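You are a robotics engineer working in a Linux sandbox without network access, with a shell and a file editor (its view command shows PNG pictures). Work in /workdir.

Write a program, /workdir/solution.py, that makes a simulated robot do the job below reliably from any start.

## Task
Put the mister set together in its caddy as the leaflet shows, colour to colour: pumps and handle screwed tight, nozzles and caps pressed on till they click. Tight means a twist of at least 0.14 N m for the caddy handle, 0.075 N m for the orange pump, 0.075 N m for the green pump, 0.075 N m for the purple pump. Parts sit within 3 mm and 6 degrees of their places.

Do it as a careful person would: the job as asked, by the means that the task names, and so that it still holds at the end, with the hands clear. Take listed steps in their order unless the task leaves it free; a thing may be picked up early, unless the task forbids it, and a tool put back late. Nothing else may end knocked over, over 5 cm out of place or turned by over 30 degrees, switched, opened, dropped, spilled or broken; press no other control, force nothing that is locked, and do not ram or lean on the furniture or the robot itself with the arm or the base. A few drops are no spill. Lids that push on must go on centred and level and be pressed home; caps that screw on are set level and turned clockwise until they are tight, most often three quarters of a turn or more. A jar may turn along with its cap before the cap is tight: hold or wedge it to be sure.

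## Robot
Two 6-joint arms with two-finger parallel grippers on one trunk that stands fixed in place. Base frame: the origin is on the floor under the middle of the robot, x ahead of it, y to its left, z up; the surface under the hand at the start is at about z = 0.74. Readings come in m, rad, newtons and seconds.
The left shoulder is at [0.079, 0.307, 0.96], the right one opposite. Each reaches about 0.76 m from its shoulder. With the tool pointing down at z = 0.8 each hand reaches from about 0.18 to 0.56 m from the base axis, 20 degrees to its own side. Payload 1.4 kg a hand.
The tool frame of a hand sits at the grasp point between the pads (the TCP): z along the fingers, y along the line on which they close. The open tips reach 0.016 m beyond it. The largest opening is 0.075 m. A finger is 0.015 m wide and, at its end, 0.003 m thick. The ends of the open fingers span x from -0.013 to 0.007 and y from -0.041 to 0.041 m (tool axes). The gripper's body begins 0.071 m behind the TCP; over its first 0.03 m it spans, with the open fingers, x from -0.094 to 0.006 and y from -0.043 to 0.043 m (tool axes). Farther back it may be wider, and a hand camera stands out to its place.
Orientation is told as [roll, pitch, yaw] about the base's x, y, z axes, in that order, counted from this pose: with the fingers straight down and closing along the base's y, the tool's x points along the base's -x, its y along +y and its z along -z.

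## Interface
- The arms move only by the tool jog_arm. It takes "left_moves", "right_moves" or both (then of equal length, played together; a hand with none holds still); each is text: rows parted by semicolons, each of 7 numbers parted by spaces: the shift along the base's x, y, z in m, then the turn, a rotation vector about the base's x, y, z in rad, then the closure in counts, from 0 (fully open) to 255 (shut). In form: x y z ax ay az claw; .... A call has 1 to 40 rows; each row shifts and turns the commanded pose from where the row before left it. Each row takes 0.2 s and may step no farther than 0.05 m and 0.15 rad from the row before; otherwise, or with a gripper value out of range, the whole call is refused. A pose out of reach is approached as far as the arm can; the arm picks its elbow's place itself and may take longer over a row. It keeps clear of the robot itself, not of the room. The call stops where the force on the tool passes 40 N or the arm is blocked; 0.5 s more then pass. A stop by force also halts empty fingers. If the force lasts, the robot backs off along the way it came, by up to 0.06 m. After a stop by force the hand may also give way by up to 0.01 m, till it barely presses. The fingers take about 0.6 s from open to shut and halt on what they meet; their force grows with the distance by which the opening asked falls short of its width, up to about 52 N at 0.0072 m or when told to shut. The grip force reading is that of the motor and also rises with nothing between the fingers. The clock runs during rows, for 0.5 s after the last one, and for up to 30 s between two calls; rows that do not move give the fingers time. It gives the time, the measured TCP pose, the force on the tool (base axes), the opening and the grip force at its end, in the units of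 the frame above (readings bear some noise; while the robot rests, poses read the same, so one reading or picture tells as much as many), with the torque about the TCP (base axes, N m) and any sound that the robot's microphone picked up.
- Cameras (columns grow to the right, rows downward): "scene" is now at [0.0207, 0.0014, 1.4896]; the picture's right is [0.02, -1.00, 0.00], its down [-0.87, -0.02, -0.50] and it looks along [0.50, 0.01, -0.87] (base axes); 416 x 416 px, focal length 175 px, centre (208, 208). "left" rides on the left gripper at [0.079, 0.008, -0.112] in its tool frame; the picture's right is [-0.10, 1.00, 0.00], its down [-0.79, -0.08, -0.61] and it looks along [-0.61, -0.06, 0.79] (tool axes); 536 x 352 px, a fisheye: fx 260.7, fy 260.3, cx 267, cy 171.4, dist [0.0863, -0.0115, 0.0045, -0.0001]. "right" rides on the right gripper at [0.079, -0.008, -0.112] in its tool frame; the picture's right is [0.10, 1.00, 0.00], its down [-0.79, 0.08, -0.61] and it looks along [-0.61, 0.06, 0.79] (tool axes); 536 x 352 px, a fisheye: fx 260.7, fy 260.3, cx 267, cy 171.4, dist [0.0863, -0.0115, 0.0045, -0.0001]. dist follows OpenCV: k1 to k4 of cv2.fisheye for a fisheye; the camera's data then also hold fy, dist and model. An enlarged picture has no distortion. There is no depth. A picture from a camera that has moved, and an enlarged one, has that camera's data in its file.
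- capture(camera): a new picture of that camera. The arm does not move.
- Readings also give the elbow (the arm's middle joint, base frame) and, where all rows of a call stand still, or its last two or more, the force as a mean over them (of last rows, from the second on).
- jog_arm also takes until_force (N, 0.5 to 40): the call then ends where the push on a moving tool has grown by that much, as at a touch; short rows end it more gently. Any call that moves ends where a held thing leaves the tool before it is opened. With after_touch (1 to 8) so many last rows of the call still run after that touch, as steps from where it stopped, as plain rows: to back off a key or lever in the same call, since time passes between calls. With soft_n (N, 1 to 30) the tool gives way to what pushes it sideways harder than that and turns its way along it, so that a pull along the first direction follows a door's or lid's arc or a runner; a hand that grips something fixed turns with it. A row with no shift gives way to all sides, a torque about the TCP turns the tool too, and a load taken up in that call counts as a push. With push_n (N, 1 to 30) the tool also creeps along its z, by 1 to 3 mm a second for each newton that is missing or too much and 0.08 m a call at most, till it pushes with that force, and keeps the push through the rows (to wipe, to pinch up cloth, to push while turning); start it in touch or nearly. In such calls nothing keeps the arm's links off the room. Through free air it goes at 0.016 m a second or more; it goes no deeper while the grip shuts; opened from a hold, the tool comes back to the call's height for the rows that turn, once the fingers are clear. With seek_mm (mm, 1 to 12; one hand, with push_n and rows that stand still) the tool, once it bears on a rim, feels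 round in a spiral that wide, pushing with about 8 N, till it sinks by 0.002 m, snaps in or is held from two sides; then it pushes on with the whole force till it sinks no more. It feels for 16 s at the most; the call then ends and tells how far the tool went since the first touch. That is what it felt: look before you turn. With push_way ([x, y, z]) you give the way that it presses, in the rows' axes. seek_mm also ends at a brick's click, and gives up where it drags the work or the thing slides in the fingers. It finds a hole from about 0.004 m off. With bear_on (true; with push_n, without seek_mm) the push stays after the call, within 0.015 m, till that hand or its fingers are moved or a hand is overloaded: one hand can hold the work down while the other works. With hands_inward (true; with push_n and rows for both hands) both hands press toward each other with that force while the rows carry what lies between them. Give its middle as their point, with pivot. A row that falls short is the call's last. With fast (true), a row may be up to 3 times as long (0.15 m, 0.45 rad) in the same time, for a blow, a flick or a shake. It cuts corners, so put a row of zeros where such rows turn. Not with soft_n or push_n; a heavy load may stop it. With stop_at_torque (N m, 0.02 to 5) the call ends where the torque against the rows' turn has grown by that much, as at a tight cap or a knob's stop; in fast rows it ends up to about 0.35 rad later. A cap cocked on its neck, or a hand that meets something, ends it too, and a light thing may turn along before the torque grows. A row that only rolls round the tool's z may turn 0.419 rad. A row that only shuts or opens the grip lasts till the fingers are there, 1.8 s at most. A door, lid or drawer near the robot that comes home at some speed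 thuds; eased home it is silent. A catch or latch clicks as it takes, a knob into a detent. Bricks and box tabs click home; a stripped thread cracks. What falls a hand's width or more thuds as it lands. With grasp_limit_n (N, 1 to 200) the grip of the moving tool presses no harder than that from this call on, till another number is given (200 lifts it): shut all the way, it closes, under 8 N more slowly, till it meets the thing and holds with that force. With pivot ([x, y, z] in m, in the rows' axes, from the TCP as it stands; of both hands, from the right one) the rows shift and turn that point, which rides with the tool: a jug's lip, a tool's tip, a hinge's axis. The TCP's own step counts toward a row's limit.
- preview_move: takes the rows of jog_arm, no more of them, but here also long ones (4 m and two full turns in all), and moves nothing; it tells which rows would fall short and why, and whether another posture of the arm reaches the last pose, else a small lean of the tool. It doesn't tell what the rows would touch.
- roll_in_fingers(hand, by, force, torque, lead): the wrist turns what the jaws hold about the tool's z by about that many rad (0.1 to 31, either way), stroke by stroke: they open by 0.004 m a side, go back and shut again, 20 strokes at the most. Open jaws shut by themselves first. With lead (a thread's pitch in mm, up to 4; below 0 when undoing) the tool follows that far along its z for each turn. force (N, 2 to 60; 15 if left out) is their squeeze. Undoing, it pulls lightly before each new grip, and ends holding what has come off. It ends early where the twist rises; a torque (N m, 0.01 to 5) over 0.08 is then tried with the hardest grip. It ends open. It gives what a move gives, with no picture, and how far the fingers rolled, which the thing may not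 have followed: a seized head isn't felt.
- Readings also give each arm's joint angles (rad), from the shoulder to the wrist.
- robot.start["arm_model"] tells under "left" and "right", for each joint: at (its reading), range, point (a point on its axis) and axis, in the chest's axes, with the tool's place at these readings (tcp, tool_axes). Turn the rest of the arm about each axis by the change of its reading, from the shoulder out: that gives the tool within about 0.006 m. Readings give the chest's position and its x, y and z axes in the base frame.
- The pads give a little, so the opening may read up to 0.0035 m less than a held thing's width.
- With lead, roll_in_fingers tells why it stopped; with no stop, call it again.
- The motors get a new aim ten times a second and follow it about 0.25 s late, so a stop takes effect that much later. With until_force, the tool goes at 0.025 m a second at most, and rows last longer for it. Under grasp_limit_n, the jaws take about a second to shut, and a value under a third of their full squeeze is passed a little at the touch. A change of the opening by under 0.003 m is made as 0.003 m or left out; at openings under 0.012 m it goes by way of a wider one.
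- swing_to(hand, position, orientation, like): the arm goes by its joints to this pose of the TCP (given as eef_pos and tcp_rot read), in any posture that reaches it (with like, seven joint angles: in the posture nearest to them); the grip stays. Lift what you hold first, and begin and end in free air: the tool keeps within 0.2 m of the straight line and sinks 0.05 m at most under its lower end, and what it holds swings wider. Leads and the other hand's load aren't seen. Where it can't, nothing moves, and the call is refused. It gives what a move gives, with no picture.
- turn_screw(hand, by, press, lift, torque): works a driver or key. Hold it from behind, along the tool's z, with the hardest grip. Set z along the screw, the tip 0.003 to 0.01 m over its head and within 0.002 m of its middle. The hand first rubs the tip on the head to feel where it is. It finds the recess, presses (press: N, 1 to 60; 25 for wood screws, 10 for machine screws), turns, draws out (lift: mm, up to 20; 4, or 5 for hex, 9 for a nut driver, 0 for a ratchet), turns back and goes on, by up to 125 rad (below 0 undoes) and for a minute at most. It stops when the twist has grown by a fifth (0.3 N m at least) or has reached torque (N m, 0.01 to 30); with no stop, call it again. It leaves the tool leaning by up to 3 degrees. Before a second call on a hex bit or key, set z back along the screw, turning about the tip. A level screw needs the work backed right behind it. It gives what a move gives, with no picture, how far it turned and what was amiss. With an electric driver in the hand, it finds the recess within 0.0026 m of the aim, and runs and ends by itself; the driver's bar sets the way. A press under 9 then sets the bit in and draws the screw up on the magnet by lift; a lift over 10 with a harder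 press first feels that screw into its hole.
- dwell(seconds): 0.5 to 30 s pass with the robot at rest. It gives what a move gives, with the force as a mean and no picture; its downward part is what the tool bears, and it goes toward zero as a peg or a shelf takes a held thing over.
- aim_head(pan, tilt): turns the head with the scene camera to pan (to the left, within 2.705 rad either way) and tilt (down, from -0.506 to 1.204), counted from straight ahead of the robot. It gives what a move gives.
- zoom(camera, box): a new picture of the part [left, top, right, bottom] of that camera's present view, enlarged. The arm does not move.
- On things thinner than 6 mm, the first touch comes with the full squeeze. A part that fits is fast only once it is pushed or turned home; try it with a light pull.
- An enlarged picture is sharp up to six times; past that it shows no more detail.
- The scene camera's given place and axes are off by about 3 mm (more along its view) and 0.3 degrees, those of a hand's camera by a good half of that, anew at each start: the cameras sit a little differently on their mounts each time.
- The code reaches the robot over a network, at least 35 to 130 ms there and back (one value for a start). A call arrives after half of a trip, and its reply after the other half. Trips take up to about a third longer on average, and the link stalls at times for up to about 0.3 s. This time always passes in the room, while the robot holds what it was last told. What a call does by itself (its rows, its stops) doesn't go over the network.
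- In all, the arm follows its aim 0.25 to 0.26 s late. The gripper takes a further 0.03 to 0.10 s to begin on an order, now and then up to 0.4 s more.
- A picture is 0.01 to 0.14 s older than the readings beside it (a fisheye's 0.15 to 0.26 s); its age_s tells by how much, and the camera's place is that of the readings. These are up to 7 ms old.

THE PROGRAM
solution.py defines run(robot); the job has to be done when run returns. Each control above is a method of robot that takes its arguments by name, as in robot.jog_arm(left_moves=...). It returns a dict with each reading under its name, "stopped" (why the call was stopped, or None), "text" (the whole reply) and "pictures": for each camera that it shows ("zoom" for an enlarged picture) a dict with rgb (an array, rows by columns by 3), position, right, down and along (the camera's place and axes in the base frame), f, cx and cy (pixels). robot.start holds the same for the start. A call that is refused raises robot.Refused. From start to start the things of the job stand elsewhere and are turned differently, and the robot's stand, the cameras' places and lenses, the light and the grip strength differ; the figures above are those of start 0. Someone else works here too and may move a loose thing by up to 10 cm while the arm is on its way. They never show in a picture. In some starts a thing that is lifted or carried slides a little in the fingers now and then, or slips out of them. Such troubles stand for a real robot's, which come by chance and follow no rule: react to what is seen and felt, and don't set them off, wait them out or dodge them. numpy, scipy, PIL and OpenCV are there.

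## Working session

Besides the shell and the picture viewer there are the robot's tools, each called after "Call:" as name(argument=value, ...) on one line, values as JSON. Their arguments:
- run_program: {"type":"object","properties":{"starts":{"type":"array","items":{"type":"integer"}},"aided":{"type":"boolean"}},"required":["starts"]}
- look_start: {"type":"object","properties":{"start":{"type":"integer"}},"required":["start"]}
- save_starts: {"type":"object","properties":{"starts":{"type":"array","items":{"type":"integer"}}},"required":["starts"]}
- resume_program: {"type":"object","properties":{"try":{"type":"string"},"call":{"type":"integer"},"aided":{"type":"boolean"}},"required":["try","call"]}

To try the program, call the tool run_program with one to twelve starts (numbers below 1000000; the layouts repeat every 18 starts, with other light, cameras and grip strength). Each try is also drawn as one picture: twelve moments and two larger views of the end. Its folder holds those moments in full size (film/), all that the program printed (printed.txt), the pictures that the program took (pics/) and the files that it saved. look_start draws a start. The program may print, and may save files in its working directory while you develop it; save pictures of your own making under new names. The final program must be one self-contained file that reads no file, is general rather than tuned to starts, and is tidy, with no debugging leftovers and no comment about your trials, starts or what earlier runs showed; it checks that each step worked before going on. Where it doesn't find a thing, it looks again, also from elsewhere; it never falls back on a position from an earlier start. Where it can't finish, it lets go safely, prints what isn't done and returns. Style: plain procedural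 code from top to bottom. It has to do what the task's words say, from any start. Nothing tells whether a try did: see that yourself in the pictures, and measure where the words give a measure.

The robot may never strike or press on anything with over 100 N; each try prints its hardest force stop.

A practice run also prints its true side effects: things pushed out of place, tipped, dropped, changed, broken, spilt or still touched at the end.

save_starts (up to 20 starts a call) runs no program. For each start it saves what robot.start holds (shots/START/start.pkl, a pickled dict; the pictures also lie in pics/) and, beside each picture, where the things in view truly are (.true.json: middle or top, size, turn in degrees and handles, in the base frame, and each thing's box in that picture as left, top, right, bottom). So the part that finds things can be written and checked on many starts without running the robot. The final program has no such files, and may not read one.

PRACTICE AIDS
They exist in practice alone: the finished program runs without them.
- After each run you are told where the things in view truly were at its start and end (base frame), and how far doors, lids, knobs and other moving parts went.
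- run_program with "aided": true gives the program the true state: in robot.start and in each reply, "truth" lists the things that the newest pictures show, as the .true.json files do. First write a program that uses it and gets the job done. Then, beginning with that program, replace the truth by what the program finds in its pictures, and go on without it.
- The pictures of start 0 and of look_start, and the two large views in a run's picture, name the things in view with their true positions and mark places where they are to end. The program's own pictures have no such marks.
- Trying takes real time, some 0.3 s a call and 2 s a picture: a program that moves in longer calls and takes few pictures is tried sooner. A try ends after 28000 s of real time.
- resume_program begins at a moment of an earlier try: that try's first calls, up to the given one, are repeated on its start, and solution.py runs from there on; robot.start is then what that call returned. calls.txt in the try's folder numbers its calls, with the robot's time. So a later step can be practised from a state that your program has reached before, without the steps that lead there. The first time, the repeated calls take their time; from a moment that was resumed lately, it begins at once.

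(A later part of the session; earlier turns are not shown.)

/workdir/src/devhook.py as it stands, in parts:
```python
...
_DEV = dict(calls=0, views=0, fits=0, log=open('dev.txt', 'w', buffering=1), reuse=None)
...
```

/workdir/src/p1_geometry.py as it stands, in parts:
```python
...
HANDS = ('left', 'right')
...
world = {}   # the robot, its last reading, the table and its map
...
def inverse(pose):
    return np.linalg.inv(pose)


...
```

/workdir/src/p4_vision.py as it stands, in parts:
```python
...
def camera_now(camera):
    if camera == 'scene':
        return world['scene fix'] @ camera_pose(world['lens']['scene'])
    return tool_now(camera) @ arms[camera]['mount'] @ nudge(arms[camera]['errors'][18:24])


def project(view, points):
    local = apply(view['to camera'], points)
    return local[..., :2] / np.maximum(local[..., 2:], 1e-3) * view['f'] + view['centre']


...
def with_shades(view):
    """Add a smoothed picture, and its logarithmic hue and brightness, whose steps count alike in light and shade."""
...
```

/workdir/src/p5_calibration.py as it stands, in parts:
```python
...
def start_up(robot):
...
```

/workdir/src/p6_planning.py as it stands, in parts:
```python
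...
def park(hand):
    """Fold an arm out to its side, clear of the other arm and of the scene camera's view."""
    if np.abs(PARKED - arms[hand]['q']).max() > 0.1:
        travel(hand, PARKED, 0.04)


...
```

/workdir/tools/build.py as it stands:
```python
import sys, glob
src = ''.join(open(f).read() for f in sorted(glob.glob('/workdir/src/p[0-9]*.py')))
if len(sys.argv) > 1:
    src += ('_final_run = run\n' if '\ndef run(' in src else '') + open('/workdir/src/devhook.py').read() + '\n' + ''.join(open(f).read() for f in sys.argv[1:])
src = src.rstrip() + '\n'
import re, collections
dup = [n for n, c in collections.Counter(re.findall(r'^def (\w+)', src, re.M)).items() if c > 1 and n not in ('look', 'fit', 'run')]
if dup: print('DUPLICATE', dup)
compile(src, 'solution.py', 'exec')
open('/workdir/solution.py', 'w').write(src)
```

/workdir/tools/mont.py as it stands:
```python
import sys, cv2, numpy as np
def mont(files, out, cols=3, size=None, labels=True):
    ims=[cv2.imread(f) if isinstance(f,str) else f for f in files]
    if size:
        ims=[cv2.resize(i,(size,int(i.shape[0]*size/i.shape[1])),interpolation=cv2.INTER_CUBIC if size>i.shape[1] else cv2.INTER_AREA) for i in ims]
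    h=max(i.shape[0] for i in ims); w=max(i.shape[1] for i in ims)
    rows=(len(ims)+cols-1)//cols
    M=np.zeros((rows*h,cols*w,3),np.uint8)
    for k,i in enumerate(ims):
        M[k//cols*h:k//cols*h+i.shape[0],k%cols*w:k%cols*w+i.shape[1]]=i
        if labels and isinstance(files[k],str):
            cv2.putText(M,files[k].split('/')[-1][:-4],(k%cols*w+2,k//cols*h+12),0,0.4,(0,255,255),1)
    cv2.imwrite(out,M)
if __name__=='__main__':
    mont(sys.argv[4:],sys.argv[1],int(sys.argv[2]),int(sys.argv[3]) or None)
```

Call:
resume_program(try="020_start0", call=265, aided=true)

```text
start 0: the program ran to its end; ended at 815 s after 195 calls; force stops 0; side effects: none; picture: runs/031_start0/film.png
truly, at the start (base frame, m): bamboo caddy middle [0.485, -0.008, 0.76], turned -175.0 degrees; orange bottle middle [0.542, 0.135, 0.782], turned 167.0 degrees; green bottle middle [0.446, 0.251, 0.782], turned 158.0 degrees; purple bottle middle [0.431, 0.403, 0.782], turned -9.0 degrees; refill funnel middle [0.461, -0.332, 0.813], turned -158.0 degrees; caddy handle middle [0.313, 0.251, 0.812], turned -164.0 degrees; orange pump middle [0.52, -0.453, 0.753], turned -14.0 degrees; orange nozzle middle [0.391, -0.151, 0.747], turned -151.0 degrees; orange cap middle [0.365, 0.131, 0.754], turned -11.0 degrees; green pump middle [0.373, -0.296, 0.752], turned -130.0 degrees; green nozzle middle [0.346, 0.044, 0.747], turned 33.0 degrees; green cap middle [0.353, 0.189, 0.754], turned -174.0 degrees; purple pump middle [0.563, -0.38, 0.753], turned -179.0 degrees; purple nozzle middle [0.534, -0.159, 0.747], turned 21.0 degrees; purple cap middle [0.288, 0.333, 0.754], turned 92.0 degrees; soap box middle [0.415, 0.485, 0.748], turned -84.0 degrees
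truly, at the end (base frame, m): bamboo caddy middle [0.484, -0.006, 0.76], turned -179.0 degrees; orange bottle middle [0.522, 0.034, 0.791], turned 140.0 degrees; green bottle middle [0.524, -0.045, 0.791], turned -33.0 degrees; purple bottle middle [0.446, -0.046, 0.791], turned -68.0 degrees; refill funnel middle [0.443, 0.031, 0.77], turned -75.0 degrees; caddy handle middle [0.484, -0.006, 0.841], turned 173.0 degrees; orange pump middle [0.52, -0.453, 0.753], turned -14.0 degrees; orange nozzle middle [0.391, -0.151, 0.747], turned -151.0 degrees; green pump middle [0.524, -0.045, 0.81], turned -152.0 degrees; green nozzle middle [0.346, 0.044, 0.747], turned 33.0 degrees; purple pump middle [0.563, -0.38, 0.753], turned -179.0 degrees; pump holder middle [0.451, -0.307, 0.775], turned -68.0 degrees; mister leaflet middle [0.778, -0.145, 0.873], turned -92.0 degrees
truly, parts that move: pink mailer right front ear turns from 90 (shut) to 0 (open) degrees: -0 at the start, -0 to -0 on the way, -0 at the end; pink mailer right inner wall turns from 90 (shut) to 0 (open) degrees: 0 at the start, 0 to 0 on the way, 0 at the end
```

```bash
cd /workdir && grep -v "fit v" runs/031*/dev.txt | cut -c1-150
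```

```text
[266 518s] plan handle (np.float64(1.5762084777803644), 'left', np.float64(0.5235987755982988))
[277 538s] picked foot [-150.53  273.96   38.78] axis [ 0.05 -0.16] w 26.5 F [-0.4 -0.5 -2.5] M [ 0.   -0.01  0.02] lag [ -1.  -4. -18.   3.  -2.  -4.
[281 546s]    plunge to 25.6 miss [-2.48  2.92 -0.65] trim [0. 0. 0.]
[282 548s]    plunge to 18.6 miss [0.54 0.8  1.11] trim [ 2.48 -2.92  0.65]
[284 551s]    plunge to 16.8 miss [ 1.08 -0.34 -0.1 ] trim [ 2.04 -3.55 -0.24]
[285 553s]    plunge to 16.8 miss [-0.32  1.29 -3.05] trim [ 1.51 -3.38 -0.19]
[286 556s]    plunge to 16.8 miss [ 0.36 -0.54  1.29] trim [ 1.67 -4.03  1.34]
[287 559s]    plunge to 6.3 miss [ 0.75 -1.05  1.02] trim [ 1.49 -3.76  0.7 ]
[287 559s] entered foot [ 0.66 -1.11 35.72] axis [ 0.21 -0.18] w 26.5 F [ 0.2 -0.4  0.7] M [-0.03  0.03 -0.02] lag [  1.   6.   9. -12.   1.   4.]
[288 559s]        ('addy', [0.485, -0.008, 0.76], 0, -175.0) ('ndle', [0.486, -0.009, 0.847], 0, 177.0)
[289 560s] sunk foot [-1.08  0.01 33.04] axis [ 0.5  -0.35] w 26.5 F [-0.5  1.5  5.1] M [-0.13 -0.03  0.  ] lag [ 2. 25. 26. -1.  1.  4.]
[290 560s]        ('addy', [0.485, -0.008, 0.76], 0, -175.0) ('ndle', [0.485, -0.008, 0.845], 0, 177.0)
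[290 560s] CHECKPOINT handle_on call 290
[293 562s]        ('addy', [0.485, -0.008, 0.76], 0, -175.0) ('ndle', [0.485, -0.008, 0.845], 0, 177.0)
[296 565s]        ('addy', [0.485, -0.008, 0.76], 0, -175.0) ('ndle', [0.485, -0.008, 0.845], 0, 177.0)
[297 565s]   inspect handle off [ 0.77 -0.51  5.56] tilt 0.3 share 0.95
[297 565s] screw plan left 6.69831086436188 [ 40.    11.95 -84.05]
[300 570s]   inspect handle off [ 0.63 -0.06  6.1 ] tilt 0.3 share 0.90
[303 575s]  twist 88 [-0.2, -0.9, 4.2] at [-0.13 -0.75 -2.82]
[304 575s]        ('addy', [0.485, -0.008, 0.76], 0, -175.0) ('ndle', [0.485, -0.008, 0.845], 0, 130.0)
[305 578s]  twist 105 [-5.3, 2.3, 2.2] at [-0.26 -0.47 -2.63]
[306 578s]        ('addy', [0.485, -0.008, 0.76], 0, -175.0) ('ndle', [0.485, -0.008, 0.845], 0, 82.0)
[310 585s]   inspect handle off [0.7  0.04 6.01] tilt 0.3 share 0.87
[313 590s]  twist 68 [0.7, -0.1, 5.8] at [ 0.74 -1.33 -0.86]
[314 590s]        ('addy', [0.485, -0.008, 0.76], 0, -175.0) ('ndle', [0.485, -0.009, 0.845], 0, 34.0)
[315 593s]  twist 80 [-4.1, 2.7, 2.5] at [-0.26 -1.38 -0.75]
[316 593s]        ('addy', [0.485, -0.008, 0.76], 0, -175.0) ('ndle', [0.485, -0.008, 0.845], 0, -15.0)
[320 600s]   inspect handle off [ 0.61 -0.01  5.69] tilt 0.4 share 0.91
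[323 605s]  twist 43 [-1.0, 0.2, 4.9] at [ 0.67 -1.04 -0.23]
[324 605s]        ('addy', [0.485, -0.008, 0.76], 0, -175.0) ('ndle', [0.485, -0.008, 0.845], 0, -63.0)
[325 608s]  twist 80 [-4.3, 1.5, 2.3] at [-0.95 -1.79 -0.23]
[326 608s]        ('addy', [0.485, -0.008, 0.76], 0, -175.0) ('ndle', [0.485, -0.008, 0.845], 0, -111.0)
[330 614s]   inspect handle off [ 0.66 -0.11  5.44] tilt 0.3 share 0.92
[333 620s]  twist 93 [0.0, 0.9, 5.8] at [-0.49 -0.74 -2.03]
[334 620s]        ('addy', [0.485, -0.008, 0.76], 0, -175.0) ('ndle', [0.485, -0.009, 0.844], 0, -158.0)
[335 623s]  twist 33 [-5.3, 2.1, 1.9] at [-0.75 -0.68 -2.21]
[336 623s]        ('addy', [0.485, -0.008, 0.76], 0, -175.0) ('ndle', [0.485, -0.009, 0.844], 0, 154.0)
[340 630s]   inspect handle off [0.69 0.11 5.29] tilt 0.4 share 0.91
[343 635s]  twist 23 [0.6, 0.6, 6.2] at [-0.52 -1.27 -0.76]
[344 635s]        ('addy', [0.485, -0.008, 0.76], 0, -175.0) ('ndle', [0.485, -0.009, 0.844], 0, 106.0)
[345 638s]  twist 109 [-5.0, 3.1, 3.1] at [-0.53 -0.76 -0.71]
[346 638s]        ('addy', [0.485, -0.008, 0.76], 0, -175.0) ('ndle', [0.485, -0.008, 0.844], 0, 57.0)
[350 645s]   inspect handle off [0.61 0.01 4.89] tilt 0.4 share 0.90
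[353 650s]  twist 98 [0.1, -1.1, 7.1] at [-0.26 -0.94 -0.91]
[354 650s]        ('addy', [0.485, -0.008, 0.76], 0, -175.0) ('ndle', [0.485, -0.009, 0.844], 0, 10.0)
[355 653s]  twist 86 [-4.2, 1.6, 2.5] at [-0.56 -0.2  -1.04]
[356 653s]        ('addy', [0.485, -0.008, 0.76], 0, -175.0) ('ndle', [0.485, -0.008, 0.844], 0, -39.0)
[360 660s]   inspect handle off [ 0.58 -0.    4.67] tilt 0.3 share 0.90
[363 665s]  twist 94 [2.5, -2.1, 5.1] at [ 0.69 -1.27 -3.65]
[364 665s]        ('addy', [0.485, -0.009, 0.76], 0, -175.0) ('ndle', [0.485, -0.009, 0.844], 0, -86.0)
[365 668s]  twist 26 [-0.6, -0.6, 3.2] at [-0.23 -1.3  -3.38]
[366 668s]        ('addy', [0.485, -0.009, 0.76], 0, -175.0) ('ndle', [0.485, -0.009, 0.844], 0, -135.0)
[370 675s]   inspect handle off [ 0.69 -0.01  4.3 ] tilt 0.3 share 0.90
[373 680s]  twist 113 [0.8, 0.5, 4.3] at [ 0.53 -1.78 -2.61]
[374 680s]        ('addy', [0.485, -0.009, 0.76], 0, -175.0) ('ndle', [0.485, -0.009, 0.843], 0, 178.0)
[375 683s]  twist 85 [-4.8, 1.9, 1.7] at [-0.51 -1.56 -2.81]
[376 683s]        ('addy', [0.485, -0.009, 0.76], 0, -175.0) ('ndle', [0.485, -0.009, 0.843], 0, 129.0)
[380 690s]   inspect handle off [ 0.68 -0.04  4.1 ] tilt 0.3 share 0.90
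[383 695s]  twist 48 [-1.0, 0.8, 5.9] at [ 0.73 -1.69 -0.86]
[384 695s]        ('addy', [0.485, -0.009, 0.76], 0, -175.0) ('ndle', [0.485, -0.009, 0.843], 0, 81.0)
[385 698s]  twist 125 [-5.2, 2.5, 3.0] at [-0.49 -2.12 -1.11]
[386 698s]        ('addy', [0.485, -0.009, 0.76], 0, -175.0) ('ndle', [0.485, -0.009, 0.843], 0, 33.0)
[390 705s]   inspect handle off [0.64 0.05 3.93] tilt 0.3 share 0.91
[393 710s]  twist 57 [-1.3, -0.1, 6.3] at [ 0.15 -1.   -1.6 ]
[394 710s]        ('addy', [0.485, -0.009, 0.76], 0, -175.0) ('ndle', [0.486, -0.009, 0.843], 0, -15.0)
[395 713s]  twist 122 [-4.0, 1.4, 2.5] at [-0.53 -0.97 -1.64]
[396 713s]        ('addy', [0.485, -0.009, 0.76], 0, -175.0) ('ndle', [0.485, -0.009, 0.843], 0, -63.0)
[400 720s]   inspect handle off [ 0.58 -0.02  3.6 ] tilt 0.3 share 0.94
[403 726s]  twist 88 [-2.0, 2.4, 4.5] at [-0.51 -1.73 -1.67]
[404 726s]        ('addy', [0.485, -0.009, 0.76], 0, -175.0) ('ndle', [0.485, -0.009, 0.843], 0, -110.0)
[405 728s]  twist 80 [-2.7, 1.6, 2.6] at [-0.68 -1.16 -1.62]
[406 728s]        ('addy', [0.485, -0.009, 0.76], 0, -175.0) ('ndle', [0.485, -0.009, 0.842], 0, -159.0)
[410 735s]   inspect handle off [0.74 0.03 3.36] tilt 0.4 share 0.93
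[413 742s]  twist 84 [1.1, -2.4, 5.3] at [-0.61 -0.16 -3.43]
[414 742s]        ('addy', [0.485, -0.009, 0.76], 0, -175.0) ('ndle', [0.485, -0.009, 0.842], 0, 153.0)
[415 744s]  twist 94 [-3.8, 1.5, 1.9] at [-0.69  0.08 -3.67]
[416 744s]        ('addy', [0.485, -0.009, 0.76], 0, -175.0) ('ndle', [0.485, -0.009, 0.842], 0, 105.0)
[420 751s]   inspect handle off [0.7  0.09 3.03] tilt 0.4 share 0.89
[423 756s]  twist 49 [0.2, 0.0, 6.6] at [-0.43 -0.61 -2.39]
[424 756s]        ('addy', [0.485, -0.009, 0.76], 0, -175.0) ('ndle', [0.485, -0.009, 0.842], 0, 57.0)
[425 759s]  twist 117 [-5.0, 2.7, 3.0] at [-1.05 -0.86 -2.47]
[426 759s]        ('addy', [0.485, -0.009, 0.76], 0, -175.0) ('ndle', [0.485, -0.009, 0.842], 0, 9.0)
[430 766s]   inspect handle off [ 0.66 -0.04  2.82] tilt 0.3 share 0.93
[433 772s]  twist 33 [2.4, -0.8, 6.8] at [-0.5   0.   -0.76]
[434 772s]        ('addy', [0.485, -0.009, 0.76], 0, -175.0) ('ndle', [0.485, -0.009, 0.842], 0, -39.0)
[435 774s]  twist 35 [-1.6, 0.4, 3.1] at [-0.47  0.52 -0.88]
[436 774s]        ('addy', [0.485, -0.009, 0.76], 0, -175.0) ('ndle', [0.485, -0.009, 0.842], 0, -87.0)
[440 781s]   inspect handle off [ 0.69 -0.05  2.59] tilt 0.3 share 0.92
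[443 787s]  twist 66 [-0.7, 1.0, 6.0] at [-0.02 -0.65 -0.77]
[444 787s]        ('addy', [0.485, -0.009, 0.76], 0, -175.0) ('ndle', [0.485, -0.009, 0.842], 0, -135.0)
[445 789s]  twist 263 [-0.3, 0.0, 3.8] at [-0.54 -0.76 -0.56]
[446 789s]        ('addy', [0.485, -0.009, 0.76], 0, -175.0) ('ndle', [0.485, -0.009, 0.841], 0, 178.0)
[450 796s]   inspect handle off [0.66 0.   2.29] tilt 0.3 share 0.90
[453 802s]  twist 448 [2.9, -3.1, 4.5] at [ 3.26 -3.14 -1.43]
[454 802s]        ('addy', [0.485, -0.009, 0.76], 0, -176.0) ('ndle', [0.485, -0.009, 0.841], 0, 176.0)
[455 805s]  twist 306 [0.0, -2.2, 2.8] at [-1.49 -2.17 -1.66]
[456 805s]        ('addy', [0.484, -0.006, 0.76], 0, -179.0) ('ndle', [0.484, -0.006, 0.841], 0, 173.0)
[459 812s] CHECKPOINT tight call 459
[460 812s] END cpu 9
[460 812s] CHECKPOINT end call 460
```

```bash
cd /workdir
cat > src/p9_survey.py <<'EOF'
# ---------------------------------------------------------------- finding things

AREA = np.array([[0.2, -0.72], [0.8, 0.72]])
TILE = 70


def overview():
    """One sharp picture of the work area, pieced together from enlarged pictures of the scene camera."""
    lens, pose = world['lens']['scene'], camera_now('scene')
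    whole = {'to camera': inverse(pose), 'f': lens['f'], 'centre': np.array([lens['cx'], lens['cy']])}
    corners = project(whole, list(itertools.product(*AREA.T, (world['table'], world['table'] + 0.06))))
    size = np.array(lens['rgb'].shape[1::-1])
    counts = np.minimum(np.ceil(np.ptp(corners, axis=0) / TILE), size // TILE).astype(int)
    first = np.clip((corners.min(0) + corners.max(0) - counts * TILE) / 2, 0, size - counts * TILE).astype(int)
    tiles = [[world['robot'].zoom(camera='scene', box=[int(v) for v in (left, top, left + TILE, top + TILE)])['pictures']['zoom']
              for left in first[0] + TILE * np.arange(counts[0])] for top in first[1] + TILE * np.arange(counts[1])]
    corner = tiles[0][0]
    return with_shades({'camera': 'scene', 'rgb': np.vstack([np.hstack([tile['rgb'] for tile in row]) for row in tiles]),
                        'f': corner['f'], 'centre': np.array([corner['cx'], corner['cy']]) - 0.5,
                        'eye': pose[:3, 3], 'to camera': inverse(pose)})


EOF
cat > exp/e18.py <<'EOF'
def experiment(robot):
    start_up(robot)
    _DEV['truth'] = {t['name']: t for t in robot.start['truth']}
    for h in HANDS: park(h)
    robot.capture(camera='scene')
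    v = overview()
    _pickle.dump(dict(view={k: x for k, x in v.items() if k not in ('shades', 'smooth')}, arms=arms, things={}, table=.74, truth=_DEV['truth']), open('survey.pkl', 'wb'))
    cv2.imwrite('survey.jpg', v['rgb'][..., ::-1])
    robot.aim_head(pan=2.6, tilt=-.4)
EOF
python3 tools/build.py exp/common.py exp/e18.py
```

```text
(no output)
```

Call:
run_program(starts=[18,19,20,21,22,23,24,25,26], aided=true)

```text
start 18: the program ran to its end; ended at 11 s after 14 calls; force stops 0; side effects: none; picture: runs/032_start18/film.png
truly, at the start (base frame, m): bamboo caddy middle [0.485, -0.008, 0.76], turned -175.0 degrees; orange bottle middle [0.542, 0.135, 0.782], turned 167.0 degrees; green bottle middle [0.446, 0.251, 0.782], turned 158.0 degrees; purple bottle middle [0.431, 0.403, 0.782], turned -9.0 degrees; refill funnel middle [0.461, -0.332, 0.813], turned -158.0 degrees; caddy handle middle [0.313, 0.251, 0.812], turned -164.0 degrees; orange pump middle [0.52, -0.453, 0.753], turned -14.0 degrees; orange nozzle middle [0.391, -0.151, 0.747], turned -151.0 degrees; orange cap middle [0.365, 0.131, 0.754], turned -11.0 degrees; green pump middle [0.373, -0.296, 0.752], turned -130.0 degrees; green nozzle middle [0.346, 0.044, 0.747], turned 33.0 degrees; green cap middle [0.353, 0.189, 0.754], turned -174.0 degrees; purple pump middle [0.563, -0.38, 0.753], turned -179.0 degrees; purple nozzle middle [0.534, -0.159, 0.747], turned 21.0 degrees; purple cap middle [0.288, 0.333, 0.754], turned 92.0 degrees; soap box middle [0.415, 0.485, 0.748], turned -84.0 degrees
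truly, at the end (base frame, m): bamboo caddy middle [0.485, -0.008, 0.76], turned -175.0 degrees; orange bottle middle [0.542, 0.135, 0.782], turned 167.0 degrees; green bottle middle [0.446, 0.251, 0.782], turned 158.0 degrees; purple bottle middle [0.431, 0.403, 0.782], turned -9.0 degrees; refill funnel middle [0.461, -0.332, 0.813], turned -158.0 degrees; caddy handle middle [0.313, 0.251, 0.812], turned -164.0 degrees; orange pump middle [0.52, -0.453, 0.753], turned -14.0 degrees; orange nozzle middle [0.391, -0.151, 0.747], turned -151.0 degrees; orange cap middle [0.365, 0.131, 0.754], turned -11.0 degrees; green pump middle [0.373, -0.296, 0.752], turned -130.0 degrees; green nozzle middle [0.346, 0.044, 0.747], turned 33.0 degrees; green cap middle [0.353, 0.189, 0.754], turned -174.0 degrees; purple pump middle [0.563, -0.38, 0.753], turned -179.0 degrees; purple nozzle middle [0.534, -0.159, 0.747], turned 21.0 degrees; purple cap middle [0.288, 0.333, 0.754], turned 92.0 degrees; pink mailer right front ear middle [0.319, 0.685, 0.741], turned to -0.0 degrees (shut 90.0, open 0.0)
truly, parts that move: pink mailer right front ear turns from 90 (shut) to 0 (open) degrees: -0 at the start, -0 to -0 on the way, -0 at the end

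start 19: the program ran to its end; ended at 11 s after 14 calls; force stops 0; side effects: none; picture: runs/032_start19/film.png
truly, at the start (base frame, m): bamboo caddy middle [0.504, -0.034, 0.76], turned 28.0 degrees; orange bottle middle [0.417, 0.13, 0.782], turned -135.0 degrees; green bottle middle [0.659, 0.29, 0.782], turned -103.0 degrees; purple bottle middle [0.528, 0.127, 0.782], turned 159.0 degrees; refill funnel middle [0.605, -0.296, 0.813], turned 180.0 degrees; caddy handle middle [0.543, 0.338, 0.812], turned 155.0 degrees; orange pump middle [0.383, -0.207, 0.753], turned -95.0 degrees; orange cap middle [0.537, 0.282, 0.754], turned -68.0 degrees; green pump middle [0.725, -0.35, 0.752], turned 128.0 degrees; green nozzle middle [0.433, -0.201, 0.747], turned -93.0 degrees; green cap middle [0.437, 0.307, 0.754], turned -2.0 degrees; purple pump middle [0.388, -0.365, 0.755], turned 81.0 degrees; purple nozzle middle [0.389, -0.391, 0.747], turned 147.0 degrees; purple cap middle [0.416, 0.239, 0.754], turned 2.0 degrees; soap box middle [0.515, 0.485, 0.748], turned -84.0 degrees; pump holder middle [0.605, -0.27, 0.775], turned -90.0 degrees
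truly, at the end (base frame, m): bamboo caddy middle [0.504, -0.034, 0.76], turned 28.0 degrees; orange bottle middle [0.417, 0.13, 0.782], turned -135.0 degrees; green bottle middle [0.659, 0.29, 0.782], turned -103.0 degrees; purple bottle middle [0.528, 0.127, 0.782], turned 159.0 degrees; refill funnel middle [0.605, -0.296, 0.813], turned 180.0 degrees; caddy handle middle [0.543, 0.338, 0.812], turned 155.0 degrees; orange pump middle [0.383, -0.207, 0.753], turned -95.0 degrees; orange nozzle middle [0.714, -0.403, 0.747], turned -82.0 degrees; orange cap middle [0.537, 0.282, 0.754], turned -68.0 degrees; green pump middle [0.725, -0.35, 0.752], turned 128.0 degrees; green nozzle middle [0.433, -0.201, 0.747], turned -93.0 degrees; green cap middle [0.437, 0.307, 0.754], turned -2.0 degrees; purple pump middle [0.388, -0.365, 0.755], turned 81.0 degrees; purple nozzle middle [0.389, -0.391, 0.747], turned 147.0 degrees; purple cap middle [0.416, 0.239, 0.754], turned 2.0 degrees

start 20: the program ran to its end; ended at 13 s after 29 calls; force stops 0; side effects: none; picture: runs/032_start20/film.png
truly, at the start (base frame, m): bamboo caddy middle [0.412, 0.24, 0.76], turned -41.0 degrees; orange bottle middle [0.327, 0.467, 0.782], turned -143.0 degrees; green bottle middle [0.332, 0.36, 0.782], turned 36.0 degrees; purple bottle middle [0.532, 0.301, 0.782], turned -102.0 degrees; refill funnel middle [0.691, 0.051, 0.813], turned -147.0 degrees; caddy handle middle [0.091, 0.492, 0.812], turned -148.0 degrees; orange pump middle [0.467, 0.093, 0.753], turned -159.0 degrees; orange nozzle middle [0.503, -0.054, 0.747], turned -170.0 degrees; orange cap middle [0.247, 0.357, 0.754], turned -112.0 degrees; green pump middle [0.433, 0.022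, 0.753], turned -105.0 degrees; green nozzle middle [0.302, 0.299, 0.747], turned 65.0 degrees; green cap middle [0.377, 0.44, 0.754], turned -42.0 degrees; purple pump middle [0.627, -0.007, 0.753], turned 34.0 degrees; purple cap middle [0.43, 0.395, 0.754], turned 92.0 degrees; hand cream box middle [0.099, 0.629, 0.748], turned -39.0 degrees; soap box middle [0.021, 0.566, 0.748], turned -39.0 degrees
truly, at the end (base frame, m): bamboo caddy middle [0.412, 0.24, 0.76], turned -41.0 degrees; orange bottle middle [0.327, 0.467, 0.782], turned -143.0 degrees; green bottle middle [0.332, 0.36, 0.782], turned 36.0 degrees; refill funnel middle [0.691, 0.051, 0.813], turned -147.0 degrees; caddy handle middle [0.091, 0.492, 0.812], turned -148.0 degrees; orange pump middle [0.467, 0.093, 0.753], turned -159.0 degrees; orange nozzle middle [0.503, -0.054, 0.747], turned -170.0 degrees; orange cap middle [0.247, 0.357, 0.754], turned -112.0 degrees; green pump middle [0.433, 0.022, 0.753], turned -105.0 degrees; green nozzle middle [0.302, 0.299, 0.747], turned 65.0 degrees; green cap middle [0.377, 0.44, 0.754], turned -42.0 degrees; purple pump middle [0.627, -0.007, 0.753], turned 34.0 degrees; purple cap middle [0.43, 0.395, 0.754], turned 92.0 degrees; soap box middle [0.021, 0.566, 0.748], turned -39.0 degrees; hand cream box middle [0.099, 0.629, 0.748], turned -39.0 degrees; pink mailer right inner wall middle [-0.071, 0.644, 0.741], turned to 0.0 degrees (shut 90.0, open 0.0)
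truly, parts that move: pink mailer right inner wall turns from 90 (shut) to 0 (open) degrees: 0 at the start, 0 to 0 on the way, 0 at the end

start 21: the program ran to its end; ended at 12 s after 19 calls; force stops 0; side effects: none; picture: runs/032_start21/film.png
truly, at the start (base frame, m): bamboo caddy middle [0.487, 0.127, 0.76], turned 5.0 degrees; orange bottle middle [0.364, 0.498, 0.782], turned 76.0 degrees; green bottle middle [0.328, 0.414, 0.782], turned -35.0 degrees; purple bottle middle [0.349, 0.238, 0.782], turned -6.0 degrees; refill funnel middle [0.516, -0.18, 0.813], turned -178.0 degrees; caddy handle middle [0.44, 0.383, 0.812], turned -163.0 degrees; orange pump middle [0.395, -0.269, 0.753], turned 145.0 degrees; orange nozzle middle [0.636, -0.159, 0.747], turned 1.0 degrees; orange cap middle [0.386, 0.326, 0.754], turned -66.0 degrees; green pump middle [0.591, -0.096, 0.752], turned -112.0 degrees; green nozzle middle [0.433, -0.026, 0.747], turned -72.0 degrees; green cap middle [0.601, 0.278, 0.754], turned 10.0 degrees; purple pump middle [0.467, -0.205, 0.761], turned 74.0 degrees; purple nozzle middle [0.367, -0.157, 0.747], turned -180.0 degrees; purple cap middle [0.338, 0.1, 0.754], turned 32.0 degrees; pump holder middle [0.515, -0.154, 0.775], turned -88.0 degrees
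truly, at the end (base frame, m): bamboo caddy middle [0.487, 0.127, 0.76], turned 5.0 degrees; orange bottle middle [0.364, 0.498, 0.782], turned 76.0 degrees; green bottle middle [0.328, 0.414, 0.782], turned -35.0 degrees; purple bottle middle [0.349, 0.238, 0.782], turned -6.0 degrees; refill funnel middle [0.516, -0.18, 0.813], turned -178.0 degrees; caddy handle middle [0.44, 0.383, 0.812], turned -163.0 degrees; orange pump middle [0.395, -0.269, 0.753], turned 145.0 degrees; orange nozzle middle [0.636, -0.159, 0.747], turned 1.0 degrees; orange cap middle [0.386, 0.326, 0.754], turned -66.0 degrees; green pump middle [0.591, -0.096, 0.752], turned -112.0 degrees; green nozzle middle [0.433, -0.026, 0.747], turned -72.0 degrees; purple pump middle [0.467, -0.205, 0.761], turned 74.0 degrees; purple nozzle middle [0.367, -0.157, 0.747], turned -180.0 degrees; purple cap middle [0.338, 0.1, 0.754], turned 32.0 degrees; soap box middle [0.415, 0.635, 0.748], turned -84.0 degrees

start 22: the program ran to its end; ended at 12 s after 14 calls; force stops 0; side effects: none; picture: runs/032_start22/film.png
truly, at the start (base frame, m): bamboo caddy middle [0.526, -0.06, 0.76], turned -67.0 degrees; orange bottle middle [0.601, 0.308, 0.782], turned 155.0 degrees; green bottle middle [0.419, 0.15, 0.782], turned 103.0 degrees; purple bottle middle [0.604, 0.089, 0.782], turned 152.0 degrees; refill funnel middle [0.57, -0.323, 0.813], turned -165.0 degrees; caddy handle middle [0.459, 0.253, 0.812], turned -148.0 degrees; orange pump middle [0.43, -0.285, 0.753], turned 147.0 degrees; orange nozzle middle [0.369, -0.436, 0.747], turned 69.0 degrees; orange cap middle [0.346, 0.129, 0.754], turned -169.0 degrees; green pump middle [0.352, -0.174, 0.753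], turned 15.0 degrees; green nozzle middle [0.518, -0.445, 0.747], turned -46.0 degrees; green cap middle [0.528, 0.276, 0.754], turned 6.0 degrees; purple pump middle [0.363, -0.342, 0.753], turned 161.0 degrees; purple nozzle middle [0.405, -0.3, 0.747], turned -111.0 degrees; purple cap middle [0.485, 0.161, 0.754], turned -92.0 degrees; pump holder middle [0.563, -0.298, 0.775], turned -75.0 degrees
truly, at the end (base frame, m): bamboo caddy middle [0.526, -0.06, 0.76], turned -67.0 degrees; green bottle middle [0.419, 0.15, 0.782], turned 103.0 degrees; purple bottle middle [0.604, 0.089, 0.782], turned 152.0 degrees; refill funnel middle [0.57, -0.323, 0.813], turned -165.0 degrees; caddy handle middle [0.459, 0.253, 0.812], turned -148.0 degrees; orange pump middle [0.43, -0.285, 0.753], turned 147.0 degrees; orange nozzle middle [0.369, -0.436, 0.747], turned 69.0 degrees; orange cap middle [0.346, 0.129, 0.754], turned -169.0 degrees; green pump middle [0.352, -0.174, 0.753], turned 15.0 degrees; green nozzle middle [0.518, -0.445, 0.747], turned -46.0 degrees; green cap middle [0.528, 0.276, 0.754], turned 6.0 degrees; purple pump middle [0.363, -0.342, 0.753], turned 161.0 degrees; purple nozzle middle [0.405, -0.3, 0.747], turned -111.0 degrees; pink mailer right front ear middle [0.369, 0.635, 0.741], turned to -0.0 degrees (shut 90.0, open 0.0); pink mailer front wall middle [0.368, 0.755, 0.741], turned to 0.0 degrees (shut 90.0, open 0.0)
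truly, parts that move: pink mailer right front ear turns from 90 (shut) to 0 (open) degrees: -0 at the start, -0 to -0 on the way, -0 at the end; pink mailer front wall turns from 90 (shut) to 0 (open) degrees: 0 at the start, 0 to 0 on the way, 0 at the end

start 23: the program ran to its end; ended at 13 s after 19 calls; force stops 0; side effects: none; picture: runs/032_start23/film.png
truly, at the start (base frame, m): bamboo caddy middle [0.507, -0.102, 0.76], turned 144.0 degrees; orange bottle middle [0.423, 0.172, 0.782], turned -7.0 degrees; green bottle middle [0.463, 0.058, 0.782], turned -101.0 degrees; purple bottle middle [0.525, 0.073, 0.782], turned 77.0 degrees; refill funnel middle [0.571, -0.382, 0.813], turned 164.0 degrees; caddy handle middle [0.511, 0.208, 0.812], turned 151.0 degrees; orange pump middle [0.698, -0.148, 0.753], turned -151.0 degrees; orange nozzle middle [0.422, -0.26, 0.747], turned 125.0 degrees; orange cap middle [0.723, 0.221, 0.754], turned -88.0 degrees; green pump middle [0.371, -0.27, 0.753], turned -162.0 degrees; green nozzle middle [0.719, -0.462, 0.747], turned 96.0 degrees; green cap middle [0.689, 0.092, 0.754], turned 176.0 degrees; purple pump middle [0.365, -0.323, 0.753], turned 138.0 degrees; purple nozzle middle [0.716, -0.245, 0.747], turned -81.0 degrees; purple cap middle [0.617, 0.196, 0.754], turned -140.0 degrees; soap box middle [0.515, 0.385, 0.748], turned -84.0 degrees
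truly, at the end (base frame, m): bamboo caddy middle [0.507, -0.102, 0.76], turned 144.0 degrees; orange bottle middle [0.423, 0.172, 0.782], turned -7.0 degrees; green bottle middle [0.463, 0.058, 0.782], turned -101.0 degrees; purple bottle middle [0.525, 0.073, 0.782], turned 77.0 degrees; refill funnel middle [0.571, -0.382, 0.813], turned 164.0 degrees; orange pump middle [0.698, -0.148, 0.753], turned -151.0 degrees; orange nozzle middle [0.422, -0.26, 0.747], turned 125.0 degrees; green pump middle [0.371, -0.27, 0.753], turned -162.0 degrees; green nozzle middle [0.719, -0.462, 0.747], turned 96.0 degrees; purple pump middle [0.365, -0.323, 0.753], turned 138.0 degrees; purple nozzle middle [0.716, -0.245, 0.747], turned -81.0 degrees; pink mailer right front ear middle [0.419, 0.585, 0.741], turned to -0.0 degrees (shut 90.0, open 0.0)
truly, parts that move: pink mailer right front ear turns from 90 (shut) to 0 (open) degrees: -0 at the start, -0 to -0 on the way, -0 at the end

start 24: the program ran to its end; ended at 12 s after 19 calls; force stops 0; side effects: none; picture: runs/032_start24/film.png
truly, at the start (base frame, m): bamboo caddy middle [0.497, -0.069, 0.76], turned -87.0 degrees; orange bottle middle [0.638, 0.021, 0.782], turned -166.0 degrees; green bottle middle [0.535, 0.078, 0.782], turned 160.0 degrees; purple bottle middle [0.65, 0.264, 0.782], turned -139.0 degrees; refill funnel middle [0.603, -0.309, 0.813], turned 176.0 degrees; caddy handle middle [0.561, 0.307, 0.812], turned 169.0 degrees; orange pump middle [0.452, -0.255, 0.753], turned 67.0 degrees; orange nozzle middle [0.38, -0.33, 0.747], turned 32.0 degrees; orange cap middle [0.358, 0.2, 0.754], turned 65.0 degrees; green pump middle [0.484, -0.407, 0.753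], turned 20.0 degrees; green nozzle middle [0.37, -0.075, 0.747], turned -168.0 degrees; green cap middle [0.377, 0.131, 0.754], turned -118.0 degrees; purple pump middle [0.401, -0.203, 0.753], turned -47.0 degrees; purple nozzle middle [0.465, -0.437, 0.747], turned -18.0 degrees; purple cap middle [0.377, 0.072, 0.754], turned -50.0 degrees; soap box middle [0.465, 0.435, 0.748], turned -84.0 degrees
truly, at the end (base frame, m): bamboo caddy middle [0.497, -0.069, 0.76], turned -87.0 degrees; orange bottle middle [0.638, 0.021, 0.782], turned -166.0 degrees; green bottle middle [0.535, 0.078, 0.782], turned 160.0 degrees; purple bottle middle [0.65, 0.264, 0.782], turned -139.0 degrees; refill funnel middle [0.603, -0.309, 0.813], turned 176.0 degrees; caddy handle middle [0.561, 0.307, 0.812], turned 169.0 degrees; orange pump middle [0.452, -0.255, 0.753], turned 67.0 degrees; orange nozzle middle [0.38, -0.33, 0.747], turned 32.0 degrees; orange cap middle [0.358, 0.2, 0.754], turned 65.0 degrees; green pump middle [0.484, -0.407, 0.753], turned 20.0 degrees; green nozzle middle [0.37, -0.075, 0.747], turned -168.0 degrees; green cap middle [0.377, 0.131, 0.754], turned -118.0 degrees; purple pump middle [0.401, -0.203, 0.753], turned -47.0 degrees; purple nozzle middle [0.465, -0.437, 0.747], turned -18.0 degrees; purple cap middle [0.377, 0.072, 0.754], turned -50.0 degrees; pink mailer right front ear middle [0.368, 0.635, 0.741], turned to -0.0 degrees (shut 90.0, open 0.0)
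truly, parts that move: pink mailer right front ear turns from 90 (shut) to 0 (open) degrees: -0 at the start, -0 to -0 on the way, -0 at the end

start 25: the program ran to its end; ended at 11 s after 14 calls; force stops 0; side effects: none; picture: runs/032_start25/film.png
truly, at the start (base frame, m): bamboo caddy middle [0.538, 0.056, 0.76], turned 10.0 degrees; orange bottle middle [0.369, 0.199, 0.782], turned 41.0 degrees; green bottle middle [0.357, 0.322, 0.782], turned -158.0 degrees; purple bottle middle [0.565, 0.208, 0.782], turned -130.0 degrees; refill funnel middle [0.551, -0.204, 0.813], turned 180.0 degrees; caddy handle middle [0.575, 0.426, 0.812], turned 175.0 degrees; orange pump middle [0.644, -0.141, 0.753], turned -58.0 degrees; orange nozzle middle [0.429, -0.284, 0.747], turned 121.0 degrees; orange cap middle [0.475, 0.487, 0.754], turned -143.0 degrees; green pump middle [0.44, -0.242, 0.752], turned -39.0 degrees; green nozzle middle [0.461, -0.159, 0.747], turned -68.0 degrees; green cap middle [0.383, 0.043, 0.754], turned -8.0 degrees; purple pump middle [0.383, -0.224, 0.753], turned 89.0 degrees; purple nozzle middle [0.38, -0.096, 0.747], turned 100.0 degrees; purple cap middle [0.553, 0.369, 0.754], turned -132.0 degrees; soap box middle [0.465, 0.585, 0.748], turned -84.0 degrees
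truly, at the end (base frame, m): bamboo caddy middle [0.538, 0.056, 0.76], turned 10.0 degrees; orange bottle middle [0.369, 0.199, 0.782], turned 41.0 degrees; green bottle middle [0.357, 0.322, 0.782], turned -158.0 degrees; refill funnel middle [0.551, -0.204, 0.813], turned 180.0 degrees; caddy handle middle [0.575, 0.426, 0.812], turned 175.0 degrees; orange pump middle [0.644, -0.141, 0.753], turned -58.0 degrees; orange nozzle middle [0.429, -0.284, 0.747], turned 121.0 degrees; orange cap middle [0.475, 0.487, 0.754], turned -143.0 degrees; green pump middle [0.44, -0.242, 0.752], turned -39.0 degrees; green nozzle middle [0.461, -0.159, 0.747], turned -68.0 degrees; green cap middle [0.383, 0.043, 0.754], turned -8.0 degrees; purple pump middle [0.383, -0.224, 0.753], turned 89.0 degrees; purple nozzle middle [0.38, -0.096, 0.747], turned 100.0 degrees; purple cap middle [0.553, 0.369, 0.754], turned -132.0 degrees

start 26: the program ran to its end; ended at 12 s after 19 calls; force stops 0; side effects: none; picture: runs/032_start26/film.png
truly, at the start (base frame, m): bamboo caddy middle [0.525, 0.025, 0.76], turned -90.0 degrees; orange bottle middle [0.492, 0.398, 0.782], turned -18.0 degrees; green bottle middle [0.497, 0.251, 0.782], turned 122.0 degrees; purple bottle middle [0.385, 0.134, 0.782], turned 77.0 degrees; refill funnel middle [0.645, -0.251, 0.813], turned -172.0 degrees; caddy handle middle [0.431, 0.342, 0.812], turned -158.0 degrees; orange pump middle [0.442, -0.11, 0.753], turned -124.0 degrees; orange nozzle middle [0.402, -0.004, 0.747], turned -23.0 degrees; orange cap middle [0.368, 0.25, 0.754], turned -169.0 degrees; green pump middle [0.648, -0.014, 0.753], turned -147.0 degrees; green nozzle middle [0.406, -0.124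, 0.747], turned 127.0 degrees; green cap middle [0.456, 0.174, 0.754], turned 70.0 degrees; purple pump middle [0.577, -0.133, 0.753], turned 77.0 degrees; purple nozzle middle [0.366, 0.021, 0.747], turned -107.0 degrees; purple cap middle [0.377, 0.321, 0.754], turned -8.0 degrees; soap box middle [0.465, 0.535, 0.748], turned -84.0 degrees
truly, at the end (base frame, m): bamboo caddy middle [0.525, 0.025, 0.76], turned -90.0 degrees; orange bottle middle [0.492, 0.398, 0.782], turned -18.0 degrees; purple bottle middle [0.385, 0.134, 0.782], turned 77.0 degrees; refill funnel middle [0.645, -0.251, 0.813], turned -172.0 degrees; caddy handle middle [0.431, 0.342, 0.812], turned -158.0 degrees; orange pump middle [0.442, -0.11, 0.753], turned -124.0 degrees; orange nozzle middle [0.402, -0.004, 0.747], turned -23.0 degrees; orange cap middle [0.368, 0.25, 0.754], turned -169.0 degrees; green pump middle [0.648, -0.014, 0.753], turned -147.0 degrees; green nozzle middle [0.406, -0.124, 0.747], turned 127.0 degrees; green cap middle [0.456, 0.174, 0.754], turned 70.0 degrees; purple pump middle [0.577, -0.133, 0.753], turned 77.0 degrees; purple nozzle middle [0.366, 0.021, 0.747], turned -107.0 degrees; purple cap middle [0.377, 0.321, 0.754], turned -8.0 degrees; pink mailer right front ear middle [0.369, 0.735, 0.741], turned to -0.0 degrees (shut 90.0, open 0.0); soap box middle [0.465, 0.535, 0.748], turned -84.0 degrees
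truly, parts that move: pink mailer right front ear turns from 90 (shut) to 0 (open) degrees: -0 at the start, -0 to -0 on the way, -0 at the end
```

```bash
cd /workdir && for s in 18 19 20 21 22 23 24 25 26; do python3 -c "
import cv2;print($s, cv2.imread('runs/032_start$s/survey.jpg').shape, end=' ')"; done; python3 - <<'EOF'
import pickle
for s in range(18):
    d=pickle.load(open(f'/workdir/shots/{s}/start.pkl','rb')); print(s, d['head pan, tilt'], round(d['pictures']['scene']['f']), end=' | ')
EOF
python3 tools/mont.py tmp/m.png 1 1900 runs/032_start{19,21,22}/survey.jpg
```

```text
18 (832, 2080, 3) 19 (832, 2080, 3) 20 (2080, 2080, 3) 21 (1248, 2080, 3) 22 (832, 2080, 3) 23 (1248, 2080, 3) 24 (1248, 2080, 3) 25 (832, 2080, 3) 26 (1248, 2080, 3) 0 [0.023, 1.045] 175 | 1 [-0.045, 0.826] 194 | 2 [0.531, 0.937] 165 | 3 [0.283, 1.114] 171 | 4 [-0.031, 1.154] 165 | 5 [-0.25, 1.072] 183 | 6 [-0.066, 0.965] 201 | 7 [0.127, 1.049] 202 | 8 [0.134, 0.962] 161 | 9 [0.168, 1.004] 159 | 10 [0.192, 1.007] 165 | 11 [0.23, 0.929] 195 | 12 [-0.04, 1.086] 199 | 13 [0.265, 1.18] 214 | 14 [-0.091, 1.073] 182 | 15 [-0.014, 0.885] 166 | 16 [0.115, 0.956] 161 | 17 [0.368, 1.063] 166 | 
```

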